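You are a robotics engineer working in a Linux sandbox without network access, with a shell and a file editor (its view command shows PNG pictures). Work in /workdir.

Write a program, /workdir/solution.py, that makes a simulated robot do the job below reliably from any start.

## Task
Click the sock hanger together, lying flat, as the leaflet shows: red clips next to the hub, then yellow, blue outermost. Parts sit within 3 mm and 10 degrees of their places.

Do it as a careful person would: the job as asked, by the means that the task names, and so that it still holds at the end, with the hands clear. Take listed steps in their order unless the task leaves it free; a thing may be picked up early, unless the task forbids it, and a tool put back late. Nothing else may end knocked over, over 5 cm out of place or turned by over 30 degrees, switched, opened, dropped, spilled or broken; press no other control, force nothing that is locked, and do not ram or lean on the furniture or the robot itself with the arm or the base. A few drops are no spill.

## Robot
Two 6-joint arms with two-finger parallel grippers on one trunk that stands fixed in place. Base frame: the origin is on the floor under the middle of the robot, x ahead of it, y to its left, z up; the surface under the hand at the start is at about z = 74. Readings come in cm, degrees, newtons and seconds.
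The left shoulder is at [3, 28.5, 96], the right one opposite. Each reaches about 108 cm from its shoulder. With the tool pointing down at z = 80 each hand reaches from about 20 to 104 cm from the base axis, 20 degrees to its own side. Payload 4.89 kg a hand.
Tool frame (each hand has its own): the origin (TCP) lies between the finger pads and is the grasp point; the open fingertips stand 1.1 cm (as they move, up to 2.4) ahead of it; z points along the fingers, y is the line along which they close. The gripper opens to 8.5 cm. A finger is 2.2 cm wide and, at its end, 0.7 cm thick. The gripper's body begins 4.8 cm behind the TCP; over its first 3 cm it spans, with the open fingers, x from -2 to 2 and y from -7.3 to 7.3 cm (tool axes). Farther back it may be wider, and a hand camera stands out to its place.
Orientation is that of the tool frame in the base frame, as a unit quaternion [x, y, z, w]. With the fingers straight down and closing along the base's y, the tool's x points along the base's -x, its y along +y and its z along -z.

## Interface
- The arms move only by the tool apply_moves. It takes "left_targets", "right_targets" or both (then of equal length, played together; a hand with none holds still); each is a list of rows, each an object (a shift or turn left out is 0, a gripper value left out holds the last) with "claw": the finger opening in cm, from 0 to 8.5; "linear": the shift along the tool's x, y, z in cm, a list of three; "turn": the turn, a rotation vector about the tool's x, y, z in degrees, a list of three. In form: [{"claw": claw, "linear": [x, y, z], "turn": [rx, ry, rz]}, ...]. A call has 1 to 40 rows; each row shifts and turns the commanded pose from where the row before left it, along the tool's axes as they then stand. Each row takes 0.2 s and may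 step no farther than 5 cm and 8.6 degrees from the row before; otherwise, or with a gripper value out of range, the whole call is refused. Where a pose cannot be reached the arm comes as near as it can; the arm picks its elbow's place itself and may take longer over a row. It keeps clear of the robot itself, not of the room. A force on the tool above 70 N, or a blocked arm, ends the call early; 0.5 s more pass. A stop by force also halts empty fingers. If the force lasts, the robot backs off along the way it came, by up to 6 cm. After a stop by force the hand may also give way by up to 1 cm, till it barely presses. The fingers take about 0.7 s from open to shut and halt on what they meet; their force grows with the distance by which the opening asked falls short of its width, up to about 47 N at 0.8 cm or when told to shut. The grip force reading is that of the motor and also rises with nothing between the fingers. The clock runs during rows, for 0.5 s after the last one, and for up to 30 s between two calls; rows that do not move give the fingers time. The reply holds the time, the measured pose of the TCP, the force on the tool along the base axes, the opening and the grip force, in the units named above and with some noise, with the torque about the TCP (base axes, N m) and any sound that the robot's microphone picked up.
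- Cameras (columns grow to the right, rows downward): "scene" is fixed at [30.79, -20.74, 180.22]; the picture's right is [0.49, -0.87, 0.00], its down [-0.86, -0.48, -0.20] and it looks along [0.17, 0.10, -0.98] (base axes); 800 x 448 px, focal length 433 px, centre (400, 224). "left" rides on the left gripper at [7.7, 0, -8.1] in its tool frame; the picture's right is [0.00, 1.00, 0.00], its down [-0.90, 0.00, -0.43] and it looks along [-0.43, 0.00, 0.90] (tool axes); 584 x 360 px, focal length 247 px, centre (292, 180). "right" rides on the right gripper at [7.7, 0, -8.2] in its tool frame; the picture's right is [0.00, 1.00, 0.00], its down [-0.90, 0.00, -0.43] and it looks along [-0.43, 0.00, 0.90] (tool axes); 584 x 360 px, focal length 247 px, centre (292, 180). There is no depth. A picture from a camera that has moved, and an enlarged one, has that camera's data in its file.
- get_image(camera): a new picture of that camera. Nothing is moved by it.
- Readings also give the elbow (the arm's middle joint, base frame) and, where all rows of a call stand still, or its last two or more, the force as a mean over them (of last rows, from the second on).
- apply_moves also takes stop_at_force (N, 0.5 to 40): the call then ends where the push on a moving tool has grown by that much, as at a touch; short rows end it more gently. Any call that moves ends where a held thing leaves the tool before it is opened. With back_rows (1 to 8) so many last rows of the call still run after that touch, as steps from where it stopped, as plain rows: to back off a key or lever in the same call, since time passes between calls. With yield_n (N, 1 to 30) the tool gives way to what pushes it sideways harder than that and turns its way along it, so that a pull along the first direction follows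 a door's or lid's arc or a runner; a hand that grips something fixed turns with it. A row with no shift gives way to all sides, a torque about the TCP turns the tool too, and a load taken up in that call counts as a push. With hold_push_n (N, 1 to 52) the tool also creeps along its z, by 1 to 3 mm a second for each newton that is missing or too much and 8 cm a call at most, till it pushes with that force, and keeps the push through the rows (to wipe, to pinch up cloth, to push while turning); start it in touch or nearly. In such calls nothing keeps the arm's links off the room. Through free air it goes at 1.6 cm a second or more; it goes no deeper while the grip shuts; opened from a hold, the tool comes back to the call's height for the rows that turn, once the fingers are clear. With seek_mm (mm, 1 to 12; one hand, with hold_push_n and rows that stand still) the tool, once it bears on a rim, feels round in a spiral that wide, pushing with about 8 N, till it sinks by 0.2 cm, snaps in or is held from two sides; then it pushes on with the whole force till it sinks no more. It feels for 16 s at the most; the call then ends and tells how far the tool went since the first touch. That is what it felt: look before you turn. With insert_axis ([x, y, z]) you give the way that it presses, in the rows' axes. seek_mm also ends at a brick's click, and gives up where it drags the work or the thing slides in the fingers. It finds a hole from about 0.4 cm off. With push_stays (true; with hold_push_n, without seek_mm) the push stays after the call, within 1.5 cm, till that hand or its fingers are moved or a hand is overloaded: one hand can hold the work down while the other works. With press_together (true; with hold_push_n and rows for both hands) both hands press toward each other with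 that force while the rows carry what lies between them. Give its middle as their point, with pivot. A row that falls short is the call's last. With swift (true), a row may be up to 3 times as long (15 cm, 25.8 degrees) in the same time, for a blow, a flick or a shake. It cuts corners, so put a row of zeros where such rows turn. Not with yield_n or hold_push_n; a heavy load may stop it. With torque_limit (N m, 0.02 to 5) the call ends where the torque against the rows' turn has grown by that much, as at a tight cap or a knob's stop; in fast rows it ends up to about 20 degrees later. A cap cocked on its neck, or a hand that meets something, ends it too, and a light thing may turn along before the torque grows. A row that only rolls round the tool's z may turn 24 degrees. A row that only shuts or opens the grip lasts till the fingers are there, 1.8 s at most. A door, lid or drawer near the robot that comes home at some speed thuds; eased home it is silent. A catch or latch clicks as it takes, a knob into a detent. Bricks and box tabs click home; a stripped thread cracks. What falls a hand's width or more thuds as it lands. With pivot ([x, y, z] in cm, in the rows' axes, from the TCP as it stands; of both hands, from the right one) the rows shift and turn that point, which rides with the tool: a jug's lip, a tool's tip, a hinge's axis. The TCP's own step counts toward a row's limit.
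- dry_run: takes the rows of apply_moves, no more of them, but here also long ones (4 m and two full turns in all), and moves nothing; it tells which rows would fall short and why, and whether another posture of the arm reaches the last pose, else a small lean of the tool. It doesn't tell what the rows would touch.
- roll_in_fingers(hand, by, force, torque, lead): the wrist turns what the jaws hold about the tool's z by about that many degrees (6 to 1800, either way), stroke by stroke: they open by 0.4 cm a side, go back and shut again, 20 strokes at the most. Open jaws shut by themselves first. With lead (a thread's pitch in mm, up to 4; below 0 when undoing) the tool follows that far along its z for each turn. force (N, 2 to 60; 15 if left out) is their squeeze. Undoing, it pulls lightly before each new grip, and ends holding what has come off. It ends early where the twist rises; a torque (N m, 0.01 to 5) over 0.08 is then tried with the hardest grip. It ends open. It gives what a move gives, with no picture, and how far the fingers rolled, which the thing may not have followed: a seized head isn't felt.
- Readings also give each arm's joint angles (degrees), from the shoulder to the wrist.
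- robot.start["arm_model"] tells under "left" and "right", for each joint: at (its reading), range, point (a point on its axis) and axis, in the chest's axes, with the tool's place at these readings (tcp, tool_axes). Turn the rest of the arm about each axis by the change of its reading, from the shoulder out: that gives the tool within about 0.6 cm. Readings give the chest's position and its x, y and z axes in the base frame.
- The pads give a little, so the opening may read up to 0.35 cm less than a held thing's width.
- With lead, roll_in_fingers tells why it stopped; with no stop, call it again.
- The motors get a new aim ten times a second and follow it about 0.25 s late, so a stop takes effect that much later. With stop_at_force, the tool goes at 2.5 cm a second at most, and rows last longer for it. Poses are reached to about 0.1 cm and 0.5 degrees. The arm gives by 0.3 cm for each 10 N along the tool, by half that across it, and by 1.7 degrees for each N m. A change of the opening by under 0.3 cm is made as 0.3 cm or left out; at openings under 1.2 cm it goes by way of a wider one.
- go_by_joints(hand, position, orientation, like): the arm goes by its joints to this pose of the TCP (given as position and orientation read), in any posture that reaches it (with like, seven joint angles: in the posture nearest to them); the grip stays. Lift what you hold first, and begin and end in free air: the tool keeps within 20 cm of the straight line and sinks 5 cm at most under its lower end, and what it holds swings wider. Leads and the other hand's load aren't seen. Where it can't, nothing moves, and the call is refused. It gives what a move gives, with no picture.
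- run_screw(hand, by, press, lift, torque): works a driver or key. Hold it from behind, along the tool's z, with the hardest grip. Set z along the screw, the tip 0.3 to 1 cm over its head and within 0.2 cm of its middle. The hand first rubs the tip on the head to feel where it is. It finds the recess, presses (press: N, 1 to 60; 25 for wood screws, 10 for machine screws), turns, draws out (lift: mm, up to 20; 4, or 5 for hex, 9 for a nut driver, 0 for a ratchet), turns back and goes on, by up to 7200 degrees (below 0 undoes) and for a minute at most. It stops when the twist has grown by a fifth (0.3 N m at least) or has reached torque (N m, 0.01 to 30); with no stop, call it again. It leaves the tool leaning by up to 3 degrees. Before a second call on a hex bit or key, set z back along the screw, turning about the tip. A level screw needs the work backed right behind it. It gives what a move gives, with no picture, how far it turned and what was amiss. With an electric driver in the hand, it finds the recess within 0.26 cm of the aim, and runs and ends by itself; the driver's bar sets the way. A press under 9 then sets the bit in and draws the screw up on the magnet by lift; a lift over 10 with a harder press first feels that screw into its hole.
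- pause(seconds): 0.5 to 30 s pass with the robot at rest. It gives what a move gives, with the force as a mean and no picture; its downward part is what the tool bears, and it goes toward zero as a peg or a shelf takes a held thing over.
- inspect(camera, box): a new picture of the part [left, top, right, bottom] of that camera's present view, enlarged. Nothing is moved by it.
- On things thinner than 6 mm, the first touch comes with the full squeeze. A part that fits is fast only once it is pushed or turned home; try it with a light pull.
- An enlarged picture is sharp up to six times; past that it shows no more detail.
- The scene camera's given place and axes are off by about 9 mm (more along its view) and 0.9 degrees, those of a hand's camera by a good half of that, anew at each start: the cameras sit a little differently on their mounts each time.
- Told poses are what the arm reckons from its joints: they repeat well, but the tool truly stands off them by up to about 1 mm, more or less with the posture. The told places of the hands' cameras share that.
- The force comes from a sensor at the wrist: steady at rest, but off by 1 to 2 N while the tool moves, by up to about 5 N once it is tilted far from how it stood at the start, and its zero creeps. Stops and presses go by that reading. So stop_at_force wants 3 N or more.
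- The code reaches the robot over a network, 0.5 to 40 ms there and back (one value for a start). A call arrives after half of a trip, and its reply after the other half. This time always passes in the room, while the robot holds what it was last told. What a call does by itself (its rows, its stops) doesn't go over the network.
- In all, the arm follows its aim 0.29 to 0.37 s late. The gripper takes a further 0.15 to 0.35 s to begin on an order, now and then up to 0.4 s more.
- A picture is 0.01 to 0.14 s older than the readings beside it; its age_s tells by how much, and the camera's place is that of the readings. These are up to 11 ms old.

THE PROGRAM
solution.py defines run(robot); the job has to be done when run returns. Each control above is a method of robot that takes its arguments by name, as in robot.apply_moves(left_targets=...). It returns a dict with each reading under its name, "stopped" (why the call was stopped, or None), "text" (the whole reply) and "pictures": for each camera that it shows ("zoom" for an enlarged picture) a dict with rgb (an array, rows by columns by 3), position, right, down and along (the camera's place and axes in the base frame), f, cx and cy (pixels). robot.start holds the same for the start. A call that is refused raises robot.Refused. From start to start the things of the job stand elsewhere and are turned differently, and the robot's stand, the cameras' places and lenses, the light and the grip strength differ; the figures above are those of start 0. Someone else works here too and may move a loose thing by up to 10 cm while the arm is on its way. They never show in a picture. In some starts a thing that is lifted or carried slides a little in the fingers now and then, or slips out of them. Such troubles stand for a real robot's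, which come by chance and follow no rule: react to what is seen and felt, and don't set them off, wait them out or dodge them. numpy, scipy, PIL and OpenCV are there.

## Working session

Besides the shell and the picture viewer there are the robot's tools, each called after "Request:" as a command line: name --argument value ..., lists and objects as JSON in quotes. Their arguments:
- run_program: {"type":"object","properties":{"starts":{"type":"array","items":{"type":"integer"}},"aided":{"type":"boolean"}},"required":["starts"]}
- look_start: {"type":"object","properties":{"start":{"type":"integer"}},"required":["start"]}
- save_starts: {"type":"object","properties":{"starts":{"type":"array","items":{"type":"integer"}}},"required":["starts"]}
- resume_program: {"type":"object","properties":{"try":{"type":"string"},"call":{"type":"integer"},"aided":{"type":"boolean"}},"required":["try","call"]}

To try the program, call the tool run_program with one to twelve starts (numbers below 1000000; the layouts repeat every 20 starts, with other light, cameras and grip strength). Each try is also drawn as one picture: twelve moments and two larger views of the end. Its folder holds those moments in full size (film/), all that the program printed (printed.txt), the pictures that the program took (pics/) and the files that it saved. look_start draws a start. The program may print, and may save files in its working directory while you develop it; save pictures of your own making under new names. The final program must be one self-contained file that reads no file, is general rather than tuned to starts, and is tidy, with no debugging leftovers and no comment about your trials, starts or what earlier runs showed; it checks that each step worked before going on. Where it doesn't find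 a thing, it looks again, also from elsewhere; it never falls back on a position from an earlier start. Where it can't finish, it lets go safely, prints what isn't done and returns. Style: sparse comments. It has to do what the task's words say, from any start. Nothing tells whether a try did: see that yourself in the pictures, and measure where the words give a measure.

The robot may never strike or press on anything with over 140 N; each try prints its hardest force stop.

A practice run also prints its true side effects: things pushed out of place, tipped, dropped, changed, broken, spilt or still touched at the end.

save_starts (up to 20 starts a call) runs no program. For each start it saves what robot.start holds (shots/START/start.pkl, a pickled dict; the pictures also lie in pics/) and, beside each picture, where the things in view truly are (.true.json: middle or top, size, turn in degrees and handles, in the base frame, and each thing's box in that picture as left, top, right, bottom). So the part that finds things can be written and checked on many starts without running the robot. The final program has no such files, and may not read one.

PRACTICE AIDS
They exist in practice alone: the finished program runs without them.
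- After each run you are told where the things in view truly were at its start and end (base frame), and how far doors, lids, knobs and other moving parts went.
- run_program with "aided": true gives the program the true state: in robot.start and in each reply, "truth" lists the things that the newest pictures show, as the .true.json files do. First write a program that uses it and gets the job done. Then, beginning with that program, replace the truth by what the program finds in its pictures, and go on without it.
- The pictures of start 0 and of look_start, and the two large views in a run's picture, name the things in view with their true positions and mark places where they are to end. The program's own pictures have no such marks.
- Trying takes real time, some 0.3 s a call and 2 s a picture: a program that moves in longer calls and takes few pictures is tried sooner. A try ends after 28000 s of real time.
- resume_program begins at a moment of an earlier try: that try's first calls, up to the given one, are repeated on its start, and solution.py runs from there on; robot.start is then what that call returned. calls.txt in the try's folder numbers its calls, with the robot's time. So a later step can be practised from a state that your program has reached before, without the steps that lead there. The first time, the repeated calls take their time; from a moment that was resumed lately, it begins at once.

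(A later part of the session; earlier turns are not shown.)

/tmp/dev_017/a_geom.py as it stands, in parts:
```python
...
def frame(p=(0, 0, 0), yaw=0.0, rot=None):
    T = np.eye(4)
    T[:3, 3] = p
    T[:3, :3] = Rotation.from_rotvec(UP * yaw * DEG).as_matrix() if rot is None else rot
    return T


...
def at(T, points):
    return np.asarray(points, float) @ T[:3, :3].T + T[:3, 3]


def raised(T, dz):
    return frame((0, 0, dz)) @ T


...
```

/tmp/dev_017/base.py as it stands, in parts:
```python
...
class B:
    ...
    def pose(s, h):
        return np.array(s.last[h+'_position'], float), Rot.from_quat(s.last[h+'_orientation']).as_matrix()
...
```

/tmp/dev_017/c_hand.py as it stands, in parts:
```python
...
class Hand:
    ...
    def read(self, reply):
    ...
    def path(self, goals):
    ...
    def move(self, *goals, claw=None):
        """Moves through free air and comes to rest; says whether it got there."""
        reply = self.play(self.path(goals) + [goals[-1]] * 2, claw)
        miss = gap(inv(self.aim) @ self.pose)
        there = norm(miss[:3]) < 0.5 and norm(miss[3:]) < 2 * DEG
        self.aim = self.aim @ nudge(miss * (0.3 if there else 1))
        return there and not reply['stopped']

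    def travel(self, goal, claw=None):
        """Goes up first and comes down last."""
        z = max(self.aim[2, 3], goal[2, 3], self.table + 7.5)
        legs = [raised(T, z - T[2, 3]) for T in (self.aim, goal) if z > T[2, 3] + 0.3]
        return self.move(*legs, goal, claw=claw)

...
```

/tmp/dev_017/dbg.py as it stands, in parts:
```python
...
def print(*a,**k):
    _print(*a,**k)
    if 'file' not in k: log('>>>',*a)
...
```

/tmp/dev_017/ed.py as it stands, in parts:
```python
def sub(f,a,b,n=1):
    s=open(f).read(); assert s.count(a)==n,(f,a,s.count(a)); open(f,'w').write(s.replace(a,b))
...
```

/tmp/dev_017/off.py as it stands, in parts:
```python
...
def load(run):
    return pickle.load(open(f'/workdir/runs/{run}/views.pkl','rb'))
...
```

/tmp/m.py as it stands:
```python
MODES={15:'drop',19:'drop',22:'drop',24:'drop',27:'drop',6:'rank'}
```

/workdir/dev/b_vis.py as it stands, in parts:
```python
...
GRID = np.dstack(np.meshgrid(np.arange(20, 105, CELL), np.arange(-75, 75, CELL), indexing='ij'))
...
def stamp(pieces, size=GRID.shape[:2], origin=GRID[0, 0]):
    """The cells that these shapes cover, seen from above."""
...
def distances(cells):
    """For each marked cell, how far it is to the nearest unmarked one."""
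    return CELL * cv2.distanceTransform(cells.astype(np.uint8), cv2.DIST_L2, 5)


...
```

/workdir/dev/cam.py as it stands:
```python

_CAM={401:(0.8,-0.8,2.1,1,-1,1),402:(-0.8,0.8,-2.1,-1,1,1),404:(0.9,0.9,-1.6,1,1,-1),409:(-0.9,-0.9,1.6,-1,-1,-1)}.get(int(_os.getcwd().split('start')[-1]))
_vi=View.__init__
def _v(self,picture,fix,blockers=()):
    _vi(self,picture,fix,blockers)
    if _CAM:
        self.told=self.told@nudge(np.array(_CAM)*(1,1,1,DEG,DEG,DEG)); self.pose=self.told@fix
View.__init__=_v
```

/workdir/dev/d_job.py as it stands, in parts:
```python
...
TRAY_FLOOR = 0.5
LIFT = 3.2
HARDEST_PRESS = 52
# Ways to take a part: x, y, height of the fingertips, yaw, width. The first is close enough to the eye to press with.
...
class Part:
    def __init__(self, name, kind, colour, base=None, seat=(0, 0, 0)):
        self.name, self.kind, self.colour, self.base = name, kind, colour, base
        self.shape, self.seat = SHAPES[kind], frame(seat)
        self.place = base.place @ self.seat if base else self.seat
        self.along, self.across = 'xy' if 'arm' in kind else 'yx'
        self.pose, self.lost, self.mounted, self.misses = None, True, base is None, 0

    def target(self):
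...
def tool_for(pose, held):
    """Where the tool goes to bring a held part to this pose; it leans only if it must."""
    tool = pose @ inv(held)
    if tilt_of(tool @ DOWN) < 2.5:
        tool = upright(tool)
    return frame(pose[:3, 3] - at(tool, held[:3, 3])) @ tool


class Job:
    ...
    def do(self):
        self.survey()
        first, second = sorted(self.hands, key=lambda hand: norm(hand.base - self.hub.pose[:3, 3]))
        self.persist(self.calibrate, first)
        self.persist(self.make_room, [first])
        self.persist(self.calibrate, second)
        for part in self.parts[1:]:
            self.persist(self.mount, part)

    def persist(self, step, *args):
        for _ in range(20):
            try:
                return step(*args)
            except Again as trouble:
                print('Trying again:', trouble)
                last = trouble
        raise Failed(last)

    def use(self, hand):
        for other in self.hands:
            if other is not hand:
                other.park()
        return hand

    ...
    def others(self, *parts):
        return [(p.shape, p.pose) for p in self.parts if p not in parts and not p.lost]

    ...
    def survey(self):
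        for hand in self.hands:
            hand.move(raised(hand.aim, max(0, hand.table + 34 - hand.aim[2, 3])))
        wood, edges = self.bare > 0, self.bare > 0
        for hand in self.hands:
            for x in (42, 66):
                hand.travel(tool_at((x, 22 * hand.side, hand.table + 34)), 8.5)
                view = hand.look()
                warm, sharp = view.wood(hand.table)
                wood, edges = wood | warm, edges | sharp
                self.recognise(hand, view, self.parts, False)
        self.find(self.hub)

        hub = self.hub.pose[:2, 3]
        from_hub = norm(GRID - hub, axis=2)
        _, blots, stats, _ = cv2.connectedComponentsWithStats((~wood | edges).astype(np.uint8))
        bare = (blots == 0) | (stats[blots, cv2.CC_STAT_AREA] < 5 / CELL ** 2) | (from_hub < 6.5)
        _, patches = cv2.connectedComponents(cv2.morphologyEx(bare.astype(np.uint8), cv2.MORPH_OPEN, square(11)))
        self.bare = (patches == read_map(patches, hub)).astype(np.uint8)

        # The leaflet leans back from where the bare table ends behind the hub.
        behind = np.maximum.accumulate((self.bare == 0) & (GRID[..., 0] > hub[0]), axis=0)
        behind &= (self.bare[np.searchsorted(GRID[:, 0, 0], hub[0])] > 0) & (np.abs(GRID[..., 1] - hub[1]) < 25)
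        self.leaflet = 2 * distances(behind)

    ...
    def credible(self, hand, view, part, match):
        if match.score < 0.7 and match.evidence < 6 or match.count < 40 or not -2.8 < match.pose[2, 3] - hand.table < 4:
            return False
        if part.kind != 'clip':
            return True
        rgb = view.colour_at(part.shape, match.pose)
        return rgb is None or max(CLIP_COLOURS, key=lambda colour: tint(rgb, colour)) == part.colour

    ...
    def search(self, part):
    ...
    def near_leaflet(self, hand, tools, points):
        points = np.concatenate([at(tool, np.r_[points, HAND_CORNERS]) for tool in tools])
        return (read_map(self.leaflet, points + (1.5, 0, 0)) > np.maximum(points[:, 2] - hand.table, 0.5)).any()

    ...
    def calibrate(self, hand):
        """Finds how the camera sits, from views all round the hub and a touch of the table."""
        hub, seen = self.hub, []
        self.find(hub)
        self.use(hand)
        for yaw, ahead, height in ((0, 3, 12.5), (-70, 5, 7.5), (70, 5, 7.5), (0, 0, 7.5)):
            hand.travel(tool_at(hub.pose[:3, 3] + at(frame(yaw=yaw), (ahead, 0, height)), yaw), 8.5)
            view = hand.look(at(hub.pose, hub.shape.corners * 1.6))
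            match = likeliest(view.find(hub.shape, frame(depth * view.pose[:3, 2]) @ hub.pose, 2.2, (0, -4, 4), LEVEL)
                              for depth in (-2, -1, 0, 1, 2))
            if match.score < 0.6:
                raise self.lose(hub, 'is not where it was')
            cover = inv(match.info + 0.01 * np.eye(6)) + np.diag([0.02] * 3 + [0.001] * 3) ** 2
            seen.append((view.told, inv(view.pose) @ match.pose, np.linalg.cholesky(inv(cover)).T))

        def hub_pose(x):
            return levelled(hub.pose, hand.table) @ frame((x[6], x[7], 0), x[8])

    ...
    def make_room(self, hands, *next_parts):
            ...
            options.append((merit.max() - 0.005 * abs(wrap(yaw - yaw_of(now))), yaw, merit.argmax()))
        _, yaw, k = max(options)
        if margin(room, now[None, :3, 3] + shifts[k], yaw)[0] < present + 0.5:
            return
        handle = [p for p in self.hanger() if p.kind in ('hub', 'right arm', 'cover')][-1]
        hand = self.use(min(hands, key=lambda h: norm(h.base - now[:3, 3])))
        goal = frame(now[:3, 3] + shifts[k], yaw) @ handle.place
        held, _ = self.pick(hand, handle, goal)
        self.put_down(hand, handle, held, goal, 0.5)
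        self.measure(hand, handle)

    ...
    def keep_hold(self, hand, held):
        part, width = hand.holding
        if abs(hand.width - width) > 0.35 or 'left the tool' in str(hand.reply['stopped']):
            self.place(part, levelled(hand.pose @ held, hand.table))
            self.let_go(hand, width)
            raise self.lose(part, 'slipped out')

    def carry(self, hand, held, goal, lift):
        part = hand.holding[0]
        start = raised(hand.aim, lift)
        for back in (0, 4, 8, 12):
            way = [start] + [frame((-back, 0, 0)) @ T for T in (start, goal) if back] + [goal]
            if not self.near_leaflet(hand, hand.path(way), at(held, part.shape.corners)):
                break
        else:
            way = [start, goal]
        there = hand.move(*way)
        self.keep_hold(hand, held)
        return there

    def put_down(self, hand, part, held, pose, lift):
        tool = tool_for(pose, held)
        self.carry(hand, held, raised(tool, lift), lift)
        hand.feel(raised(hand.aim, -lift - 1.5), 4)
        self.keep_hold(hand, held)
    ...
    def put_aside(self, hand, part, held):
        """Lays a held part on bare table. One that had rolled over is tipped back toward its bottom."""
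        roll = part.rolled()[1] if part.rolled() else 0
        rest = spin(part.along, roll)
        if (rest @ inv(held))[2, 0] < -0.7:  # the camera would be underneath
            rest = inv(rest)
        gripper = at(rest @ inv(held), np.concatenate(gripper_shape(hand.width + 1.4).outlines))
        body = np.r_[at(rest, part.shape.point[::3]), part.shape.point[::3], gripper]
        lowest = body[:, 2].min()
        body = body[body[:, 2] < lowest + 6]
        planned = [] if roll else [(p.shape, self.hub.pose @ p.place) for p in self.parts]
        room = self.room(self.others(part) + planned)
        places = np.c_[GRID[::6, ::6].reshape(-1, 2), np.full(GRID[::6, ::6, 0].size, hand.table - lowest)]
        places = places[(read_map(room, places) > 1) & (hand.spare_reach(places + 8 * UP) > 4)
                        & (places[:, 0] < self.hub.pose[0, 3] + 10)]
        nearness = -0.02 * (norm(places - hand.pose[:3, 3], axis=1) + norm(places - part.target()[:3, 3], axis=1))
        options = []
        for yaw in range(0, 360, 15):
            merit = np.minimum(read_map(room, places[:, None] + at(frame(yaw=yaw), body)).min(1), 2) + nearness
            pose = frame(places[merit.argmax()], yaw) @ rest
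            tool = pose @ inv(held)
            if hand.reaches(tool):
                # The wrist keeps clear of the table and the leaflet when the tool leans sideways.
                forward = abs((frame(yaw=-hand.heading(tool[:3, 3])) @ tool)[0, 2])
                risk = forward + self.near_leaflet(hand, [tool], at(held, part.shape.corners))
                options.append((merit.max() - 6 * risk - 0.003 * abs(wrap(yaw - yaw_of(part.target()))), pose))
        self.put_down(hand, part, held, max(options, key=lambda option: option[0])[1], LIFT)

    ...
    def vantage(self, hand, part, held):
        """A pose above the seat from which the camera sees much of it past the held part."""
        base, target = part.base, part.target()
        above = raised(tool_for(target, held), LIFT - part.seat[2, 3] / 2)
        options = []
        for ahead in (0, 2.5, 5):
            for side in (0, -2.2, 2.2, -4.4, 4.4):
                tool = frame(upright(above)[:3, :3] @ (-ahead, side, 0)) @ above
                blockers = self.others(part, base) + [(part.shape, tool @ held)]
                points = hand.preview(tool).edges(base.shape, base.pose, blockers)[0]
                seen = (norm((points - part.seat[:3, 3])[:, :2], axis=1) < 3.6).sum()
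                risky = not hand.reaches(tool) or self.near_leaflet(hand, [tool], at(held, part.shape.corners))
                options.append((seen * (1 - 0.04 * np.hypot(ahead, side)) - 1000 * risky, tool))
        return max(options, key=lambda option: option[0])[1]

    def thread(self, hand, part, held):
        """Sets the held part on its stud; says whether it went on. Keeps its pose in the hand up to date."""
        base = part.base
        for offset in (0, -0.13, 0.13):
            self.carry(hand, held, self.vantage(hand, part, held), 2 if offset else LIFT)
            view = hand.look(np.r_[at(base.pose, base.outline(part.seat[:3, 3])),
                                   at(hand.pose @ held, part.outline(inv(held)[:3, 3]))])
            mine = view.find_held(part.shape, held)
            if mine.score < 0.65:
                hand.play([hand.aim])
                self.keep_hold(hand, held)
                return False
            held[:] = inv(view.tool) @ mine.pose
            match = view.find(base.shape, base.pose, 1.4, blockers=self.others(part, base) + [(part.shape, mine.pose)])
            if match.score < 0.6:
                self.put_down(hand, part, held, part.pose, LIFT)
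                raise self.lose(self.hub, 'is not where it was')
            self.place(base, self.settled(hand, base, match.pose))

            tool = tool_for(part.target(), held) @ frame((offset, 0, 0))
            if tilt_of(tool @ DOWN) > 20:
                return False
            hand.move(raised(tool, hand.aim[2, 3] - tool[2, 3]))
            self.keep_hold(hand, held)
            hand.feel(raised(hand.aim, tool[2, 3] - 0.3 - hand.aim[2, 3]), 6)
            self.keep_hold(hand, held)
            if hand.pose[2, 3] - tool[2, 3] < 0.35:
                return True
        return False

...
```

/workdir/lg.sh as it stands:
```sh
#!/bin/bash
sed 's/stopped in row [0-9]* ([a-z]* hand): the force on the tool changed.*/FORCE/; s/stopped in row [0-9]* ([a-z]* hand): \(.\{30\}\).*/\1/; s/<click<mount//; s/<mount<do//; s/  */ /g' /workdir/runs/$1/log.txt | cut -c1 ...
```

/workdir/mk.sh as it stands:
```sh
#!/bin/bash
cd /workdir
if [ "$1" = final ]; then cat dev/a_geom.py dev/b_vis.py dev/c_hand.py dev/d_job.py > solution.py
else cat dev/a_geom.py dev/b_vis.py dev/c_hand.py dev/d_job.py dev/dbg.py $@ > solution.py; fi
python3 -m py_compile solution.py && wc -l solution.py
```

View /tmp/m.png

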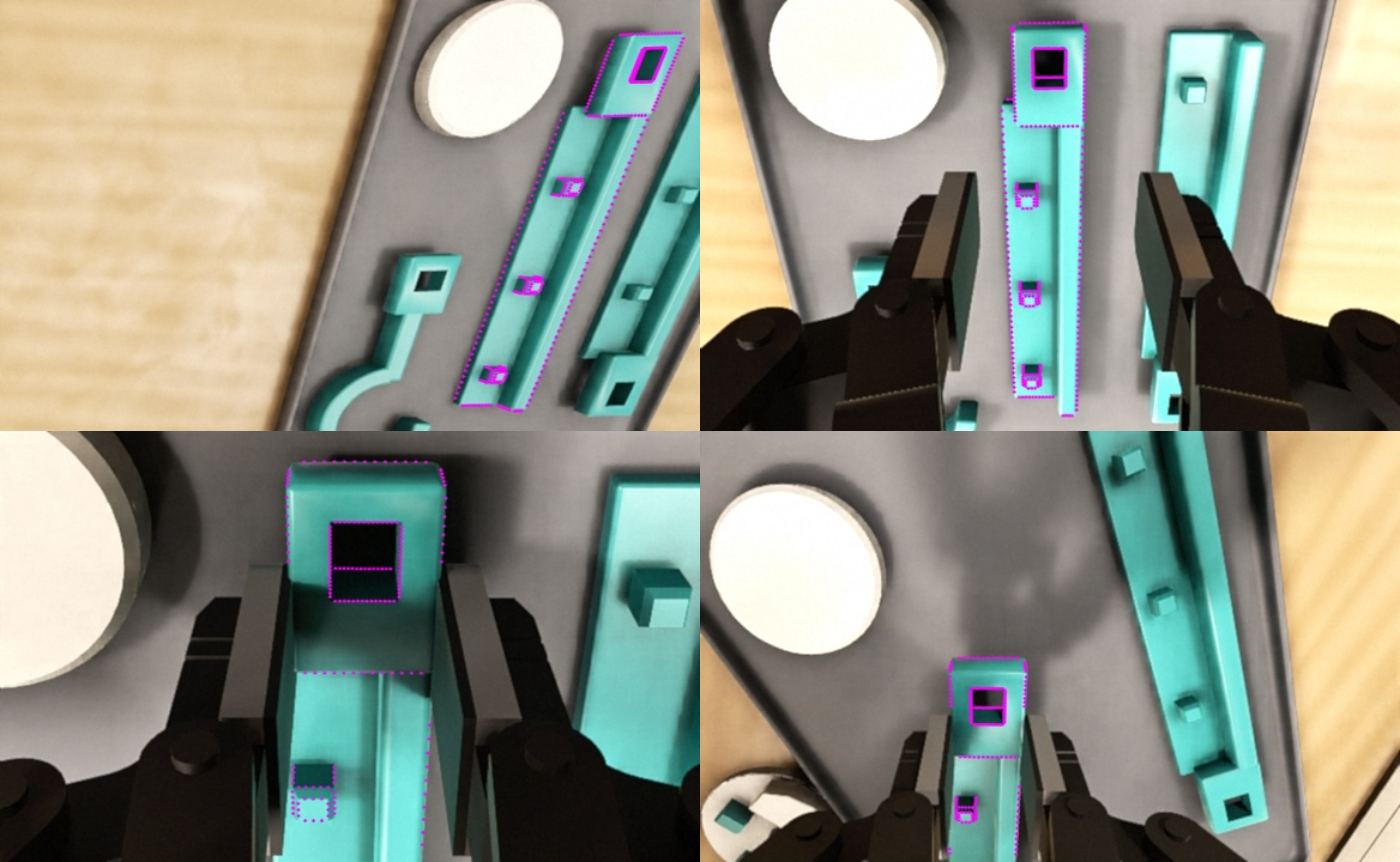

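```bash
cd /workdir; python3 - <<'E'
import json,glob,re
f=sorted(glob.glob('shots/2/*/*.true.json')+glob.glob('shots/202/pics/*.true.json')+glob.glob('shots/202/*.true.json'))
print(f[:3])
d=json.load(open(f[0]))
for t in (d if isinstance(d,list) else d.get('things',d)): print(t)
E
grep -h "held" runs/0[12]*/log.txt | grep -v "pick held" | python3 -c "
import sys,re
for l in sys.stdin:
    m=re.search(r'held (.*) score (\S+) n \d+ moved \[(.*)\]',l)
    if not m: continue
    v=[float(x) for x in m[3].replace('|','').split()]
    if float(m[2])>0.7 and (max(map(abs,v[:3]))>0.15 or max(map(abs,v[3:]))>3.5): print(m[1],m[2],v)
" | sort | uniq | head -90
```

```text
['shots/2/pics/000_left.true.json', 'shots/2/pics/000_right.true.json', 'shots/2/pics/000_scene.true.json']
{'name': 'hanger hub', 'centre': [49.7, 11.0, 75.0], 'size': [7.0, 7.0, 2.1], 'yaw': -77.0, 'tilt': 0, 'foot_top_z': [74.0, 76.1], 'box': [125, 0, 180, 49]}
{'name': 'left hanger arm', 'centre': [45.2, 45.7, 75.2], 'size': [17.0, 2.7, 1.4], 'yaw': 2.0, 'tilt': 0, 'foot_top_z': [74.5, 75.9], 'box': [401, 0, 429, 50]}
{'name': 'right hanger arm', 'centre': [44.9, 40.3, 75.2], 'size': [17.0, 2.7, 1.4], 'yaw': 2.0, 'tilt': 0, 'foot_top_z': [74.5, 75.9], 'box': [360, 0, 387, 49]}
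{'name': 'hanger hook', 'centre': [51.3, 34.6, 75.2], 'size': [5.8, 11.2, 1.4], 'yaw': -88.0, 'tilt': 0, 'foot_top_z': [74.5, 75.9], 'box': [307, 0, 349, 76]}
{'name': 'hub cover', 'centre': [37.8, 34.3, 75.0], 'size': [5.4, 5.4, 1.0], 'yaw': -88.0, 'tilt': 0, 'foot_top_z': [74.5, 75.5]}
{'name': 'red sock clip', 'centre': [52.7, -19.3, 75.1], 'size': [1.8, 7.9, 1.2], 'yaw': -93.0, 'tilt': 0, 'foot_top_z': [74.5, 75.7]}
{'name': 'yellow sock clip', 'centre': [39.2, -29.0, 75.1], 'size': [1.8, 7.9, 1.2], 'yaw': -93.0, 'tilt': 0, 'foot_top_z': [74.5, 75.7]}
{'name': 'blue sock clip', 'centre': [39.5, -23.8, 75.1], 'size': [1.8, 7.9, 1.2], 'yaw': -93.0, 'tilt': 0, 'foot_top_z': [74.5, 75.7]}
{'name': 'red sock clip', 'centre': [52.2, -29.7, 75.1], 'size': [1.8, 7.9, 1.2], 'yaw': -93.0, 'tilt': 0, 'foot_top_z': [74.5, 75.7]}
{'name': 'yellow sock clip', 'centre': [39.7, -18.6, 75.1], 'size': [1.8, 7.9, 1.2], 'yaw': -93.0, 'tilt': 0, 'foot_top_z': [74.5, 75.7]}
{'name': 'blue sock clip', 'centre': [52.5, -24.5, 75.1], 'size': [1.8, 7.9, 1.2], 'yaw': -93.0, 'tilt': 0, 'foot_top_z': [74.5, 75.7]}
{'name': 'grey clip tray', 'centre': [44.7, -24.1, 74.5], 'size': [19.0, 28.0, 1.1], 'yaw': -93.0, 'tilt': 0, 'foot_top_z': [74.0, 75.1]}
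{'name': 'sock hanger leaflet', 'centre': [75.6, 6.3, 87.3], 'size': [42.0, 19.3, 26.5], 'yaw': -81.0, 'tilt': 0, 'foot_top_z': [74.0, 100.5], 'box': [0, 117, 287, 360]}
{'name': 'grey arm tray', 'centre': [45.2, 39.7, 74.5], 'size': [19.0, 28.0, 1.1], 'yaw': -88.0, 'tilt': 0, 'foot_top_z': [74.0, 75.1], 'box': [296, 0, 444, 94]}
clip 0.85 [-0.02, 0.05, -0.32, 5.1, 0.4, 0.4]
clip 0.91 [-0.04, 0.08, 0.01, 4.3, 2.9, -0.0]
clip 0.92 [-0.0, 0.03, -0.22, 3.7, -0.4, 0.6]
clip 0.92 [0.0, 0.03, 0.02, 3.7, 0.1, 0.1]
clip 0.93 [0.0, -0.09, -0.32, -4.4, -0.1, 0.0]
clip 0.94 [-0.03, 0.08, 0.0, 4.3, 2.7, 0.1]
clip 0.94 [-0.04, 0.07, 0.03, 4.6, 2.9, -0.0]
clip 0.94 [-0.04, 0.07, 0.04, 4.5, 2.9, 0.2]
clip 0.94 [-0.05, 0.07, 0.02, 4.3, 2.9, 0.1]
clip 0.94 [-0.05, 0.07, 0.03, 4.3, 2.8, 0.3]
clip 0.95 [-0.01, 0.08, -0.29, 5.8, -0.2, 0.5]
clip 0.95 [-0.02, 0.16, -0.19, 8.0, 0.7, 0.5]
clip 0.95 [-0.04, 0.06, 0.04, 4.4, 2.7, 0.2]
clip 0.95 [-0.04, 0.08, 0.02, 4.5, 3.0, 0.1]
clip 0.95 [-0.05, 0.03, 0.04, 4.5, 1.6, 0.3]
clip 0.95 [0.02, -0.1, -0.32, -5.0, -0.4, -0.2]
clip 0.96 [-0.01, 0.06, -0.0, 4.1, 0.1, 0.5]
clip 0.96 [-0.01, 0.08, -0.02, 4.9, 0.3, 0.2]
clip 0.96 [-0.04, 0.07, 0.02, 4.5, 2.9, 0.2]
clip 0.96 [-0.04, 0.07, 0.03, 4.4, 2.7, -0.1]
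clip 0.96 [0.0, 0.06, -0.02, 3.6, -0.0, 0.0]
clip 0.97 [-0.0, 0.08, -0.0, 3.9, -0.0, 0.0]
clip 0.97 [-0.04, 0.06, 0.05, 4.5, 2.7, 0.2]
clip 0.98 [0.0, 0.1, -0.06, 4.7, -0.1, -0.1]
clip 0.98 [0.01, 0.09, -0.05, 4.1, -0.2, 0.2]
clip 0.99 [-0.0, 0.03, 0.03, 3.8, 0.3, 0.1]
clip 0.99 [-0.0, 0.04, 0.02, 3.8, -0.3, 0.4]
clip 0.99 [-0.01, 0.16, -0.12, 9.7, 0.4, 0.1]
clip 0.99 [0.01, 0.07, -0.04, 3.7, -0.4, 0.3]
cover 0.91 [0.02, -0.01, -0.41, -0.1, 0.0, -0.0]
hook 0.78 [-0.01, 0.16, -0.2, 1.2, 0.1, 0.1]
hook 0.81 [-0.02, 0.2, -0.26, 1.4, 0.8, 0.0]
hook 0.82 [0.0, 0.19, -0.23, 1.1, 1.1, 0.4]
hook 0.84 [-0.0, 0.05, -0.19, -3.0, 0.2, 0.3]
hook 0.85 [-0.01, 0.08, -0.21, -2.5, 1.0, 0.3]
hook 0.87 [-0.0, 0.18, -0.22, 1.0, 0.4, 0.2]
hook 0.90 [-0.0, 0.19, -0.23, 1.4, 0.0, 0.1]
hook 0.90 [0.01, 0.56, 0.5, 29.9, -0.0, -0.3]
hook 0.91 [0.0, 0.54, 0.53, 29.7, 1.0, -0.3]
hook 0.92 [-0.02, 0.2, -0.23, 1.5, 0.2, 0.0]
hook 1.00 [-0.0, 0.06, 0.06, 3.7, -0.2, -0.2]
left arm 0.87 [0.16, 0.04, 1.24, 1.4, -19.5, 0.5]
left arm 0.88 [-0.21, -0.06, -0.69, 0.2, -1.8, -0.9]
left arm 0.90 [-0.16, -0.01, -0.47, -0.2, 5.7, -0.1]
left arm 0.91 [0.02, 0.02, 0.09, 0.4, -3.7, 0.2]
left arm 0.93 [0.07, -0.01, 0.04, -0.1, -4.2, 0.1]
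left arm 0.94 [0.07, 0.01, 0.04, 0.2, -4.1, 0.3]
left arm 0.95 [0.06, 0.01, 0.06, 0.3, -4.1, 0.2]
left arm 0.95 [0.08, 0.01, 0.42, 0.2, -3.3, 0.4]
left arm 0.97 [0.07, 0.01, 0.05, 0.1, -4.4, 0.5]
right arm 0.84 [-0.03, 0.01, 0.22, -0.1, 1.8, -0.1]
right arm 0.92 [-0.02, -0.01, -0.02, -0.5, 6.6, -0.1]
right arm 0.94 [-0.04, 0.02, -0.01, 0.0, 7.1, -0.6]
right arm 0.96 [-0.13, 0.03, 0.19, 0.2, 0.7, -1.3]
right arm 0.97 [-0.08, 0.04, -0.46, 1.7, 4.6, 0.9]
right arm 1.00 [-0.01, -0.01, -0.0, -0.8, 3.8, -0.2]
```

```bash
cd /workdir; grep -l "slipped out" runs/*/printed.txt | while read f; do echo $f $(grep "slipped out" $f | sed 's/Trying again: the //'); done; grep -h "left the tool" runs/*/log.txt | cut -c1-260 | head -20
```

```text
runs/011_start8/printed.txt left arm slipped out
runs/012_start14/printed.txt right arm slipped out
runs/012_start15/printed.txt right arm slipped out
runs/013_start15/printed.txt right arm slipped out left arm slipped out hook slipped out cover slipped out red clip of the left arm slipped out
runs/013_start19/printed.txt right arm slipped out left arm slipped out left arm slipped out hook slipped out cover slipped out red clip of the right arm slipped out
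runs/013_start21/printed.txt right arm slipped out left arm slipped out hook slipped out cover slipped out red clip of the left arm slipped out
runs/013_start22/printed.txt right arm slipped out left arm slipped out hook slipped out cover slipped out red clip of the right arm slipped out yellow clip of the right arm slipped out yellow clip of the left arm slipped out
runs/013_start27/printed.txt right arm slipped out right arm slipped out left arm slipped out hook slipped out cover slipped out yellow clip of the right arm slipped out
runs/014_start15/printed.txt right arm slipped out left arm slipped out hook slipped out cover slipped out red clip of the left arm slipped out yellow clip of the left arm slipped out
runs/014_start19/printed.txt right arm slipped out left arm slipped out hook slipped out cover slipped out red clip of the right arm slipped out red clip of the left arm slipped out yellow clip of the left arm slipped out
runs/014_start21/printed.txt right arm slipped out left arm slipped out hook slipped out cover slipped out red clip of the left arm slipped out yellow clip of the right arm slipped out yellow clip of the left arm slipped out blue clip of the right arm slipped out blue clip of the left arm slipped out blue clip of the left arm slipped out
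runs/014_start22/printed.txt right arm slipped out left arm slipped out hook slipped out cover slipped out red clip of the right arm slipped out yellow clip of the right arm slipped out
runs/014_start24/printed.txt right arm slipped out left arm slipped out left arm slipped out hook slipped out cover slipped out red clip of the right arm slipped out red clip of the left arm slipped out yellow clip of the left arm slipped out yellow clip of the left arm slipped out
runs/014_start27/printed.txt right arm slipped out left arm slipped out hook slipped out cover slipped out cover slipped out yellow clip of the right arm slipped out yellow clip of the left arm slipped out blue clip of the right arm slipped out
runs/014_start6/printed.txt right arm slipped out right arm slipped out left arm slipped out
runs/014_start7/printed.txt left arm slipped out
runs/014_start9/printed.txt left arm slipped out
runs/016_start15/printed.txt right arm slipped out left arm slipped out hook slipped out cover slipped out red clip of the left arm slipped out yellow clip of the left arm slipped out blue clip of the right arm slipped out blue clip of the left arm slipped out
runs/016_start19/printed.txt right arm slipped out left arm slipped out hook slipped out cover slipped out red clip of the right arm slipped out red clip of the right arm slipped out red clip of the left arm slipped out yellow clip of the left arm slipped out blue clip of the right arm slipped out blue clip of the right arm slipped out
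runs/016_start22/printed.txt right arm slipped out left arm slipped out hook slipped out hook slipped out cover slipped out red clip of the right arm slipped out yellow clip of the right arm slipped out yellow clip of the left arm slipped out
runs/016_start24/printed.txt right arm slipped out left arm slipped out hook slipped out cover slipped out red clip of the right arm slipped out red clip of the left arm slipped out yellow clip of the left arm slipped out yellow clip of the left arm slipped out blue clip of the left arm slipped out
runs/016_start27/printed.txt right arm slipped out left arm slipped out hook slipped out cover slipped out cover slipped out yellow clip of the right arm slipped out yellow clip of the left arm slipped out blue clip of the right arm slipped out
runs/016_start53/printed.txt left arm slipped out hook slipped out
runs/020_start43/printed.txt left arm slipped out
runs/022_start331/printed.txt yellow clip of the right arm slipped out blue clip of the left arm slipped out
    t163 l move<carry<thread [62.04 22.5  80.56] yaw -14 miss [ 5.52 28.68  0.52] F [-0.5  0.8  0. ] w 0.0 stopped in row 5 (left hand): the held thing left the tool; the commanded pose is now the measured one ['stopped in row 5 (left hand): the held thing lef
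    t144 l move<carry<thread [53.58 30.04 81.84] yaw -16 miss [-9.83 30.17  1.65] F [ 0.  -0.8 -0.6] w 0.0 stopped in row 6 (left hand): the held thing left the tool; the commanded pose is now the measured one ['stopped in row 6 (left hand): the held thing lef
    t99 l move<carry<thread [41.   21.47 81.66] yaw -19 miss [-4.6  28.13  1.5 ] F [0.  0.  0.5] w 0.0 stopped in row 8 (left hand): the held thing left the tool; the commanded pose is now the measured one ['stopped in row 8 (left hand): the held thing left th
    t195 l move<carry<thread [58.69  7.75 80.06] yaw -71 miss [ 0.03  0.02 -0.03] F [-0.1 -0.1 -0.4] w 0.0 stopped in row 9 (left hand): the held thing left the tool; the commanded pose is now the measured one ['stopped in row 9 (left hand): the held thing lef
    t771 r grip<pick<click [ 57.55 -11.    78.27] yaw -176 miss [-0.07 -0.09  0.  ] F [-0.9 -0.4  2.2] w 0.0 stopped in row 2 (right hand): the held thing left the tool; the commanded pose is now the measured one ['stopped in row 2 (right hand): the held thing
    t871 r move<carry<put_down [51.8  -1.54 81.08] yaw -11 miss [0.67 4.02 0.67] F [-0.6  0.7 -0.4] w 0.0 stopped in row 3 (right hand): the held thing left the tool; the commanded pose is now the measured one ['stopped in row 3 (right hand): the held thing le
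    t210 l move<thread<click [58.63 11.2  80.27] yaw -72 miss [ 0.19  0.48 -0.01] F [0.3 0.8 0.1] w 0.0 stopped in row 14 (left hand): the held thing left the tool; the commanded pose is now the measured one ['stopped in row 14 (left hand): the held thing left
    t232 l move<carry<thread [58.76 11.93 80.18] yaw -70 miss [ 0.88  2.71 -0.04] F [0.2 0.7 0.1] w 0.0 stopped in row 5 (left hand): the held thing left the tool; the commanded pose is now the measured one ['stopped in row 5 (left hand): the held thing left t
    t627 r move<carry<put_down [56.67 -9.28 81.25] yaw -9 miss [  4.44 -15.11   0.87] F [0.3 0.3 0.3] w 0.0 stopped in row 3 (right hand): the held thing left the tool; the commanded pose is now the measured one ['stopped in row 3 (right hand): the held thing 
    t335 l move<carry<thread [46.14  6.55 80.12] yaw 8 miss [-1.55  4.28 -0.14] F [-0.5  0.1 -0.2] w 1.8 stopped in row 15 (left hand): the held thing left the tool; the commanded pose is now the measured one ['stopped in row 15 (left hand): the held thing lef
    t202 l move<carry<thread [46.49 29.54 80.51] yaw -29 miss [10.7  26.12  0.37] F [-0.4 -0.1  0.2] w 0.0 stopped in row 7 (left hand): the held thing left the tool; the commanded pose is now the measured one ['stopped in row 7 (left hand): the held thing lef
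    t225 l move<carry<thread [65.   27.8  80.58] yaw -11 miss [ 7.87 30.6   0.42] F [-0.8  0.2 -0.5] w 0.0 stopped in row 7 (left hand): the held thing left the tool; the commanded pose is now the measured one ['stopped in row 7 (left hand): the held thing lef
    t210 l move<thread<click [63.96 25.05 80.48] yaw 5 miss [-0.03 -0.05 -0.  ] F [-0.1  0.  -0.4] w 0.0 stopped in row 8 (left hand): the held thing left the tool; the commanded pose is now the measured one ['stopped in row 8 (left hand): the held thing left 
    t333 r move<carry<put_down [57.17 -1.46 80.27] yaw 29 miss [ 0.04 -0.05 -0.07] F [-0.6  0.7 -0.8] w 0.0 stopped in row 11 (right hand): the held thing left the tool; the commanded pose is now the measured one ['stopped in row 11 (right hand): the held thin
    t291 l move<carry<thread [52.41 13.58 80.05] yaw 29 miss [-0.01  0.01 -0.05] F [ 0.5 -0.3  0.2] w 0.0 stopped in row 6 (left hand): the held thing left the tool; the commanded pose is now the measured one ['stopped in row 6 (left hand): the held thing left
    t723 r move<carry<thread [51.96  6.22 80.19] yaw 81 miss [ -7.04 -14.47   0.02] F [0.4 0.1 0.4] w 0.0 stopped in row 12 (right hand): the held thing left the tool; the commanded pose is now the measured one ['stopped in row 12 (right hand): the held thing 
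    t373 l move<carry<thread [47.47  3.09 80.24] yaw -10 miss [-0.27  0.77 -0.04] F [-0.4  0.1  0.5] w 2.99 stopped in row 18 (left hand): the held thing left the tool; the commanded pose is now the measured one ['stopped in row 18 (left hand): the held thing 
    t206 l move<carry<thread [69.87 31.65 80.59] yaw -21 miss [12.09 27.88  0.37] F [-0.8  0.8  0.2] w 0.0 stopped in row 7 (left hand): the held thing left the tool; the commanded pose is now the measured one ['stopped in row 7 (left hand): the held thing lef
    t259 l move<carry<thread [68.91 22.02 80.5 ] yaw 3 miss [ 1.31 17.4   0.32] F [-0.5  1.   0.3] w 0.0 stopped in row 6 (left hand): the held thing left the tool; the commanded pose is now the measured one ['stopped in row 6 (left hand): the held thing left 
    t110 l move<carry<thread [52.89 25.3  80.35] yaw -56 miss [ 3.39 15.08  0.17] F [ 0.  -0.3 -0.3] w 0.0 stopped in row 12 (left hand): the held thing left the tool; the commanded pose is now the measured one ['stopped in row 12 (left hand): the held thing l
```

```bash
cd /workdir; grep -c "not where it was" runs/01[5-9]*/printed.txt runs/02*/printed.txt | grep -v ":0"; for r in 022_start320 022_start323 022_start324 022_start325 022_start326 022_start328 022_start331 022_start333 022_start334 022_start336 022_start337 023_start404 023_start409; do echo $r; grep -v "^Trying\|^The hanger" runs/$r/printed.txt | head -3; grep "^Trying" runs/$r/printed.txt; done; cat runs/022_start331/calls.txt | head -5
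```

```text
runs/016_start15/printed.txt:9
runs/016_start22/printed.txt:1
runs/016_start27/printed.txt:1
runs/016_start40/printed.txt:1
runs/016_start43/printed.txt:1
runs/016_start48/printed.txt:1
runs/016_start53/printed.txt:1
runs/017_start102/printed.txt:1
runs/017_start112/printed.txt:1
runs/017_start116/printed.txt:1
runs/017_start117/printed.txt:1
runs/017_start118/printed.txt:1
runs/017_start159/printed.txt:1
runs/020_start135/printed.txt:1
runs/022_start320/printed.txt:1
runs/022_start326/printed.txt:1
runs/022_start330/printed.txt:21
runs/022_start331/printed.txt:1
runs/022_start333/printed.txt:1
runs/022_start336/printed.txt:1
runs/023_start330/printed.txt:1
runs/023_start401/printed.txt:21
runs/023_start402/printed.txt:1
runs/023_start404/printed.txt:1
runs/023_start409/printed.txt:5
022_start320
Trying again: the red clip of the left arm is not where it was
022_start323
022_start324
022_start325
022_start326
Trying again: the red clip of the right arm is not where it was
022_start328
Trying again: the hook needs another grip
022_start331
Trying again: the red clip of the left arm is not where it was
Trying again: the red clip of the left arm needs another grip
Trying again: the yellow clip of the right arm slipped out
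Trying again: the yellow clip of the right arm needs another grip
Trying again: the blue clip of the left arm slipped out
Trying again: the blue clip of the left arm needs another grip
022_start333
Trying again: the right arm is not where it was
022_start334
022_start336
Trying again: the right arm is not where it was
022_start337
023_start404
Trying again: the red clip of the left arm is not where it was
023_start409
Trying again: the red clip of the right arm is not where it was
Trying again: the red clip of the left arm is not where it was
Trying again: the yellow clip of the right arm is not where it was
Trying again: the yellow clip of the left arm is not where it was
Trying again: the blue clip of the right arm is not where it was
1 1.7 s apply_moves
2 3.2 s apply_moves
3 5.8 s apply_moves
4 5.8 s get_image
5 6.0 s inspect
```

```bash
cd /workdir; for r in 022_start320 022_start326 022_start331 022_start333 022_start336 020_start135; do echo "== $r"; W=170 ./lg.sh $r | grep -B4 -A5 "not where it was" | grep -v "^ t" ; done
```

```text
== 022_start320
 ov067 measure clip score 0.06 n 219 moved [-1.55 1.02 0.00 | -0.0 0.0 1.6] at [ 69.07 -29.57 74.49] yaw -83.2 tilt 0.0
 ov068 measure clip score 0.05 n 219 moved [-1.45 1.34 0.00 | -0.0 0.0 1.0] at [ 69.4 -29.64 73.99] yaw -83.7 tilt 0.0
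 ov069 measure clip score 0.05 n 224 moved [-1.45 0.68 0.01 | -0.0 -0.1 0.1] at [ 68.74 -29.7 75.03] yaw -84.6 tilt 0.1
>>> Trying again: the red clip of the left arm is not where it was
 ov070 recognise clip score 0.93 n 301 moved [-0.26 -0.05 0.15 | 0.5 -0.2 4.9] at [ 68.27 -42.24 74.44] yaw -85.1 tilt 0.5
 ov071 measure clip score 0.95 n 223 moved [-0.02 -0.03 0.01 | -0.0 0.0 -0.1] at [ 68.24 -42.22 74.5 ] yaw -85.2 tilt 0.0
 ov072 measure clip score 0.62 n 223 moved [-0.04 0.26 0.00 | -0.0 -0.0 0.5] at [ 68.53 -42.18 73.99] yaw -84.7 tilt 0.0
== 022_start326
 ov069 measure clip score 0.41 n 196 moved [0.02 -1.81 0.00 | -0.0 0.0 -0.2] at [ 67.85 -27.13 74.49] yaw -89.2 tilt 0.0
 ov070 measure clip score 0.26 n 200 moved [0.03 -1.62 0.00 | -0.0 -0.0 -0.2] at [ 68.04 -27.14 73.99] yaw -89.2 tilt 0.0
 ov071 measure clip score 0.41 n 196 moved [0.02 -1.81 0.03 | 0.3 -0.1 -0.2] at [ 67.85 -27.13 74.52] yaw -89.2 tilt 0.3
>>> Trying again: the red clip of the right arm is not where it was
 ov072 recognise clip score 1.00 n 247 moved [-0.11 -0.21 0.26 | -0.2 -0.2 0.9] at [ 66.62 -27.14 74.54] yaw -89.1 tilt 0.3
 ov073 measure clip score 1.00 n 223 moved [-0.03 0.01 0.01 | 0.0 0.0 -0.0] at [ 66.63 -27.11 74.49] yaw -89.2 tilt 0.0
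 ov074 measure clip score 0.61 n 223 moved [-0.04 0.28 0.00 | -0.0 -0.0 0.4] at [ 66.9 -27.09 73.99] yaw -88.7 tilt 0.0
== 022_start331
 ov066 measure clip score 0.10 n 207 moved [-1.69 -0.03 -0.00 | 0.0 0.0 5.6] at [ 69.44 -39.67 74.51] yaw -74.7 tilt 0.0
 ov067 measure clip score 0.13 n 193 moved [-1.63 -1.02 0.00 | 0.0 0.0 2.5] at [ 68.48 -39.89 74.01] yaw -77.9 tilt 0.0
 ov068 measure clip score 0.13 n 207 moved [-1.71 0.01 -0.05 | 0.7 -0.0 5.8] at [ 69.48 -39.64 74.47] yaw -74.6 tilt 0.7
>>> Trying again: the red clip of the left arm is not where it was
 ov069 recognise clip score 0.36 n 295 moved [-0.16 -0.18 -0.14 | -5.0 -6.8 2.0] at [ 62.88 -43.23 74.16] yaw 132.1 tilt 8.4
 ov070 recognise clip score 0.36 n 295 moved [-0.16 -0.18 -0.14 | -5.0 -6.8 2.0] at [ 62.88 -43.23 74.16] yaw 132.1 tilt 8.4
 ov071 recognise clip score 0.35 n 300 moved [-0.41 0.06 0.09 | 0.5 -0.8 4.5] at [ 62.96 -43.5 74.19] yaw 134.6 tilt 9.5
 ov072 recognise clip score 0.40 n 283 moved [0.03 0.67 -0.42 | -1.8 -0.1 -1.3] at [ 62.02 -43.7 75.22] yaw 128.7 tilt 8.1
== 022_start333
 ov030 measure right arm score 0.23 n 367 moved [1.13 0.96 -0.00 | 0.0 0.3 3.3] at [61.15 36.84 74.43] yaw 2.7 tilt 0.3
 ov031 measure right arm score 0.23 n 371 moved [1.60 1.01 -0.00 | 0.0 0.1 3.1] at [61.62 36.89 73.93] yaw 2.5 tilt 0.1
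 ov032 measure right arm score 0.23 n 409 moved [1.40 1.10 -0.36 | 3.8 -2.2 3.0] at [61.41 36.98 74.08] yaw 2.4 tilt 4.4
>>> Trying again: the right arm is not where it was
 ov033 recognise right arm score 0.84 n 288 moved [-0.04 0.15 0.08 | -0.5 -0.4 -0.5] at [57.41 37.4 74.32] yaw -0.5 tilt 0.6
 ov034 recognise right arm score 0.84 n 288 moved [-0.04 0.15 0.08 | -0.5 -0.4 -0.5] at [57.41 37.4 74.32] yaw -0.5 tilt 0.6
 ov035 recognise right arm score 0.83 n 288 moved [-0.11 0.16 0.19 | -0.5 4.2 -0.4] at [57.41 37.41 74.29] yaw -0.5 tilt 0.7
 ov036 recognise right arm score 0.85 n 288 moved [0.05 0.13 -0.96 | -0.7 -4.2 -0.4] at [57.39 37.38 74.56] yaw -0.4 tilt 0.9
== 022_start336
 ov029 measure right arm score 0.47 n 347 moved [-0.17 0.96 0.00 | -0.0 -0.1 -0.7] at [59.38 41.73 74.51] yaw 1.2 tilt 0.1
 ov030 measure right arm score 0.37 n 347 moved [0.10 0.99 0.00 | -0.1 -0.3 -0.8] at [59.65 41.76 74.01] yaw 1.0 tilt 0.3
 ov031 measure right arm score 0.48 n 347 moved [-0.27 0.94 0.17 | -0.9 1.3 -0.6] at [59.28 41.7 74.67] yaw 1.3 tilt 1.6
>>> Trying again: the right arm is not where it was
 ov032 recognise right arm score 0.97 n 372 moved [-0.04 -0.22 0.12 | -0.2 -0.3 1.3] at [63.66 41.78 74.43] yaw 1.3 tilt 0.3
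 ov033 mirrored left arm score 0.68 n 382 moved [-0.42 0.02 0.21 | 2.4 1.9 -0.0] at [77.83 42.12 74.7 ] yaw 1.3 tilt 2.7
 ov034 measure right arm score 0.98 n 371 moved [-0.03 0.04 0.00 | -0.1 -0.2 -0.0] at [63.62 41.82 74.51] yaw 1.3 tilt 0.2
== 020_start135
 ov022 measure right arm score 0.44 n 371 moved [0.27 0.32 0.00 | 0.0 -0.1 -0.0] at [38.72 31.21 74.53] yaw 1.6 tilt 0.1
 ov023 measure right arm score 0.36 n 371 moved [0.56 0.28 0.00 | -0.1 -0.4 0.1] at [39. 31.18 74.03] yaw 1.7 tilt 0.4
 ov024 measure right arm score 0.46 n 371 moved [0.26 0.33 0.53 | -2.5 1.9 -0.0] at [38.69 31.2 74.56] yaw 1.6 tilt 1.4
>>> Trying again: the right arm is not where it was
 ov025 recognise right arm score 0.94 n 371 moved [-0.19 -0.19 0.06 | -0.2 -0.5 1.7] at [43.01 31.31 74.38] yaw 1.7 tilt 0.5
 ov026 mirrored left arm score 0.62 n 381 moved [-0.17 -0.02 0.11 | 0.2 0.0 -0.2] at [57.43 31.72 74.61] yaw 1.5 tilt 0.4
 ov027 measure right arm score 0.96 n 371 moved [-0.04 0.01 -0.00 | 0.1 -0.1 -0.0] at [42.96 31.32 74.52] yaw 1.7 tilt 0.1
```

```bash
cd /workdir; cp -r dev /tmp/dev_before_lift; python3 - <<'E'
exec(open('/workdir/dev/ed.py').read())
sub(D,"LIFT = 3.2\n","HOVER = 3.2\n")
sub(D,"""        self.along, self.across = 'xy' if 'arm' in kind else 'yx'
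""","""        self.along, self.across = 'xy' if 'arm' in kind else 'yx'
        self.lift = 2 + 0.37 * self.shape.radius  # carried so high, it catches on nothing if it droops in the fingers
""")
sub(D,"""        self.persist(self.calibrate, second)
        for part""","""        self.persist(self.calibrate, second)
        self.survey()
        for part""")
sub(D,"""        for _ in range(20):
            try:
                return step(*args)
            except Again as trouble:
                print('Trying again:', trouble)
                last = trouble
        raise""","""        for attempt in range(1, 24):
            try:
                return step(*args)
            except Again as trouble:
                print('Trying again:', trouble)
                last = trouble
            if attempt % 6 == 0:
                self.survey()
        raise""")
sub(D,"""        for hand in self.hands:
            hand.move(raised(hand.aim, max(0, hand.table + 34 - hand.aim[2, 3])))
        wood, edges = self.bare > 0, self.bare > 0
        for hand in self.hands:
            for x in (42, 66):
                hand.travel(""","""        \"\"\"Finds the loose parts, the bare table and the leaflet anew.\"\"\"
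        for part in self.parts:
            part.lost = part.lost or not part.mounted
        wood = edges = np.zeros(GRID.shape[:2], bool)
        for hand in self.hands:
            for x in (42, 66):
                self.use(hand).travel(""")
sub(D,"""        from_hub = norm(GRID - hub, axis=2)
        _, blots""","""        covered = (norm(GRID - hub, axis=2) < 6.5) | (self.bare > 0) & (distances(1 - stamp(self.others())) < 2.5)
        _, blots""")
sub(D,"| (from_hub < 6.5)","| covered")
sub(D,"not -2.8 < match.pose[2, 3] - hand.table < 4","abs(match.pose[2, 3] - hand.table) > 4.5")
sub(D,"for depth in (-2, -1, 0, 1, 2))","for depth in range(-3, 4))")
sub(D,"self.put_down(hand, handle, held, goal, 0.5)","self.put_down(hand, handle, held, goal)")
sub(D,"""        start = raised(hand.aim, lift)
        for back in (0, 4, 8, 12):
            way = [start] + [frame((-back, 0, 0)) @ T for T in (start, goal) if back] + [goal]
            if not self.near_leaflet(hand, hand.path(way), at(held, part.shape.corners)):
                break
        else:
            way = [start, goal]
        there = hand.move(*way)
        self.keep_hold(hand, held)
        return there

    def put_down(self, hand, part, held, pose, lift):
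        tool = tool_for(pose, held)
        self.carry(hand, held, raised(tool, lift), lift)
""","""        start = raised(hand.aim, lift)
        over = raised(goal, max(0, start[2, 3] - goal[2, 3]))
        ways = [[start, *(frame((-back, 0, 0)) @ T for T in (start, over) if back), over, goal] for back in (0, 4, 8, 12)]
        hand.move(*min(ways, key=lambda way: self.near_leaflet(hand, hand.path(way), at(held, part.shape.corners))))
        self.keep_hold(hand, held)

    def put_down(self, hand, part, held, pose):
        lift = 0.5 if part.mounted else part.lift
        self.carry(hand, held, raised(tool_for(pose, held), lift), lift)
""")
sub(D,"max(options, key=lambda option: option[0])[1], LIFT)","max(options, key=lambda option: option[0])[1])")
sub(D,"LIFT - part.seat[2, 3] / 2","HOVER - part.seat[2, 3] / 2")
sub(D,"2 if offset else LIFT)","2 if offset else part.lift)")
sub(D,"self.put_down(hand, part, held, part.pose, LIFT)","self.put_down(hand, part, held, part.pose)")
E
grep -n "LIFT" dev/d_job.py dev/sab.py; cat dev/sab.py; cat dev/ed.py
```

```text
dev/sab.py:21:        a=raised(hand.aim,LIFT); t=rng.uniform(0.05,1)


# ================= practice-only sabotage
_done=set(); _rng=[None]; MODE=[None]
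_init=Job.__init__
def _i(self,robot):
    _init(self,robot)
    seed=int(abs(robot.start['left_position'][0]*1000+robot.start['right_position'][1]*77)); _rng[0]=np.random.default_rng(seed)
    MODE[0]=MODES.get(int(_os.getcwd().split('start')[-1]),'none'); log('MODE',MODE[0],_os.getcwd())
    if MODE[0]=='rank':
        for k in GRIPS:
            if len(GRIPS[k])>1 and k!='hub': GRIPS[k][0]=(1000,)+GRIPS[k][0][1:]
Job.__init__=_i
_thread=Job.thread
def thread(self,hand,part,held):
    rng=_rng[0]
    if part.name in _done or MODE[0]=='none' or (part.kind=='clip' and rng.random()<(0.4 if MODE[0]=='drop' else 0.7)):
        _done.add(part.name); return _thread(self,hand,part,held)
    _done.add(part.name)
    if MODE[0]=='drop':
        a=raised(hand.aim,LIFT); t=rng.uniform(0.05,1)
        goal=hand.between(a,self.vantage(hand,part,held),[t])[0]
        hand.move(a,goal); hand.grip(hand.width+0.8); log('SABOTAGE dropped',part.name,'at %.2f'%t)
        self.keep_hold(hand,held)
    return _thread(self,hand,part,held)
Job.thread=thread
_mount=Job.mount
def mount(self,part):
    rng=_rng[0]
    if MODE[0]=='shove' and part.name+'s' not in _done and rng.random()<0.45 and not self.hub.lost:
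        _done.add(part.name+'s')
        hand=self.use(self.nearest_hand(self.hub.pose)); room=self.room(self.others(*self.hanger()))
        body=np.concatenate([at(p.pose,p.shape.corners) for p in self.hanger()])
        for _ in range(300):
            sh=at(frame(yaw=rng.uniform(0,360)),(rng.uniform(1,9),0,0)); yaw=rng.uniform(-20,20)
            T=frame(sh)@about(self.hub.pose[:3,3],frame(yaw=yaw))
            if read_map(room,at(T,body)).min()>0: break
        tool=tool_at((*self.hub.pose[:2,3],body[:,2].max()+tip(0)),0)
        hand.travel(raised(tool,1),0); hand.feel(raised(tool,-2),4)
        hand.play(hand.between(hand.aim,T@hand.aim,np.linspace(0,1,20)),hold_push_n=5); hand.aim=hand.pose
        hand.move(raised(hand.aim,6)); log('SABOTAGE shoved',np.round(sh,1),round(yaw))
    return _mount(self,part)
Job.mount=mount
def sub(f,a,b,n=1):
    s=open(f).read(); assert s.count(a)==n,(f,a,s.count(a)); open(f,'w').write(s.replace(a,b))
def block(f,start,end,new):
    s=open(f).read(); i=s.index(start); j=s.index(end,i); open(f,'w').write(s[:i]+new+s[j:])
A,B,C,D,G=['/workdir/dev/%s.py'%n for n in('a_geom','b_vis','c_hand','d_job','dbg')]
```

```bash
cd /workdir; sed -i 's/a=raised(hand.aim,LIFT)/a=raised(hand.aim,part.lift)/; s/goal=hand.between(a,self.vantage(hand,part,held),\[t\])\[0\]/v=self.vantage(hand,part,held); goal=hand.between(a,raised(v,max(0,a[2,3]-v[2,3])),[t])[0]/' dev/sab.py; echo "MODES={15:'drop',19:'drop',22:'drop',24:'drop',27:'drop',7:'shove'}" > /tmp/m.py; ./mk.sh dev/cam.py dev/sab.py /tmp/m.py
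```

```text
1358 solution.py
```

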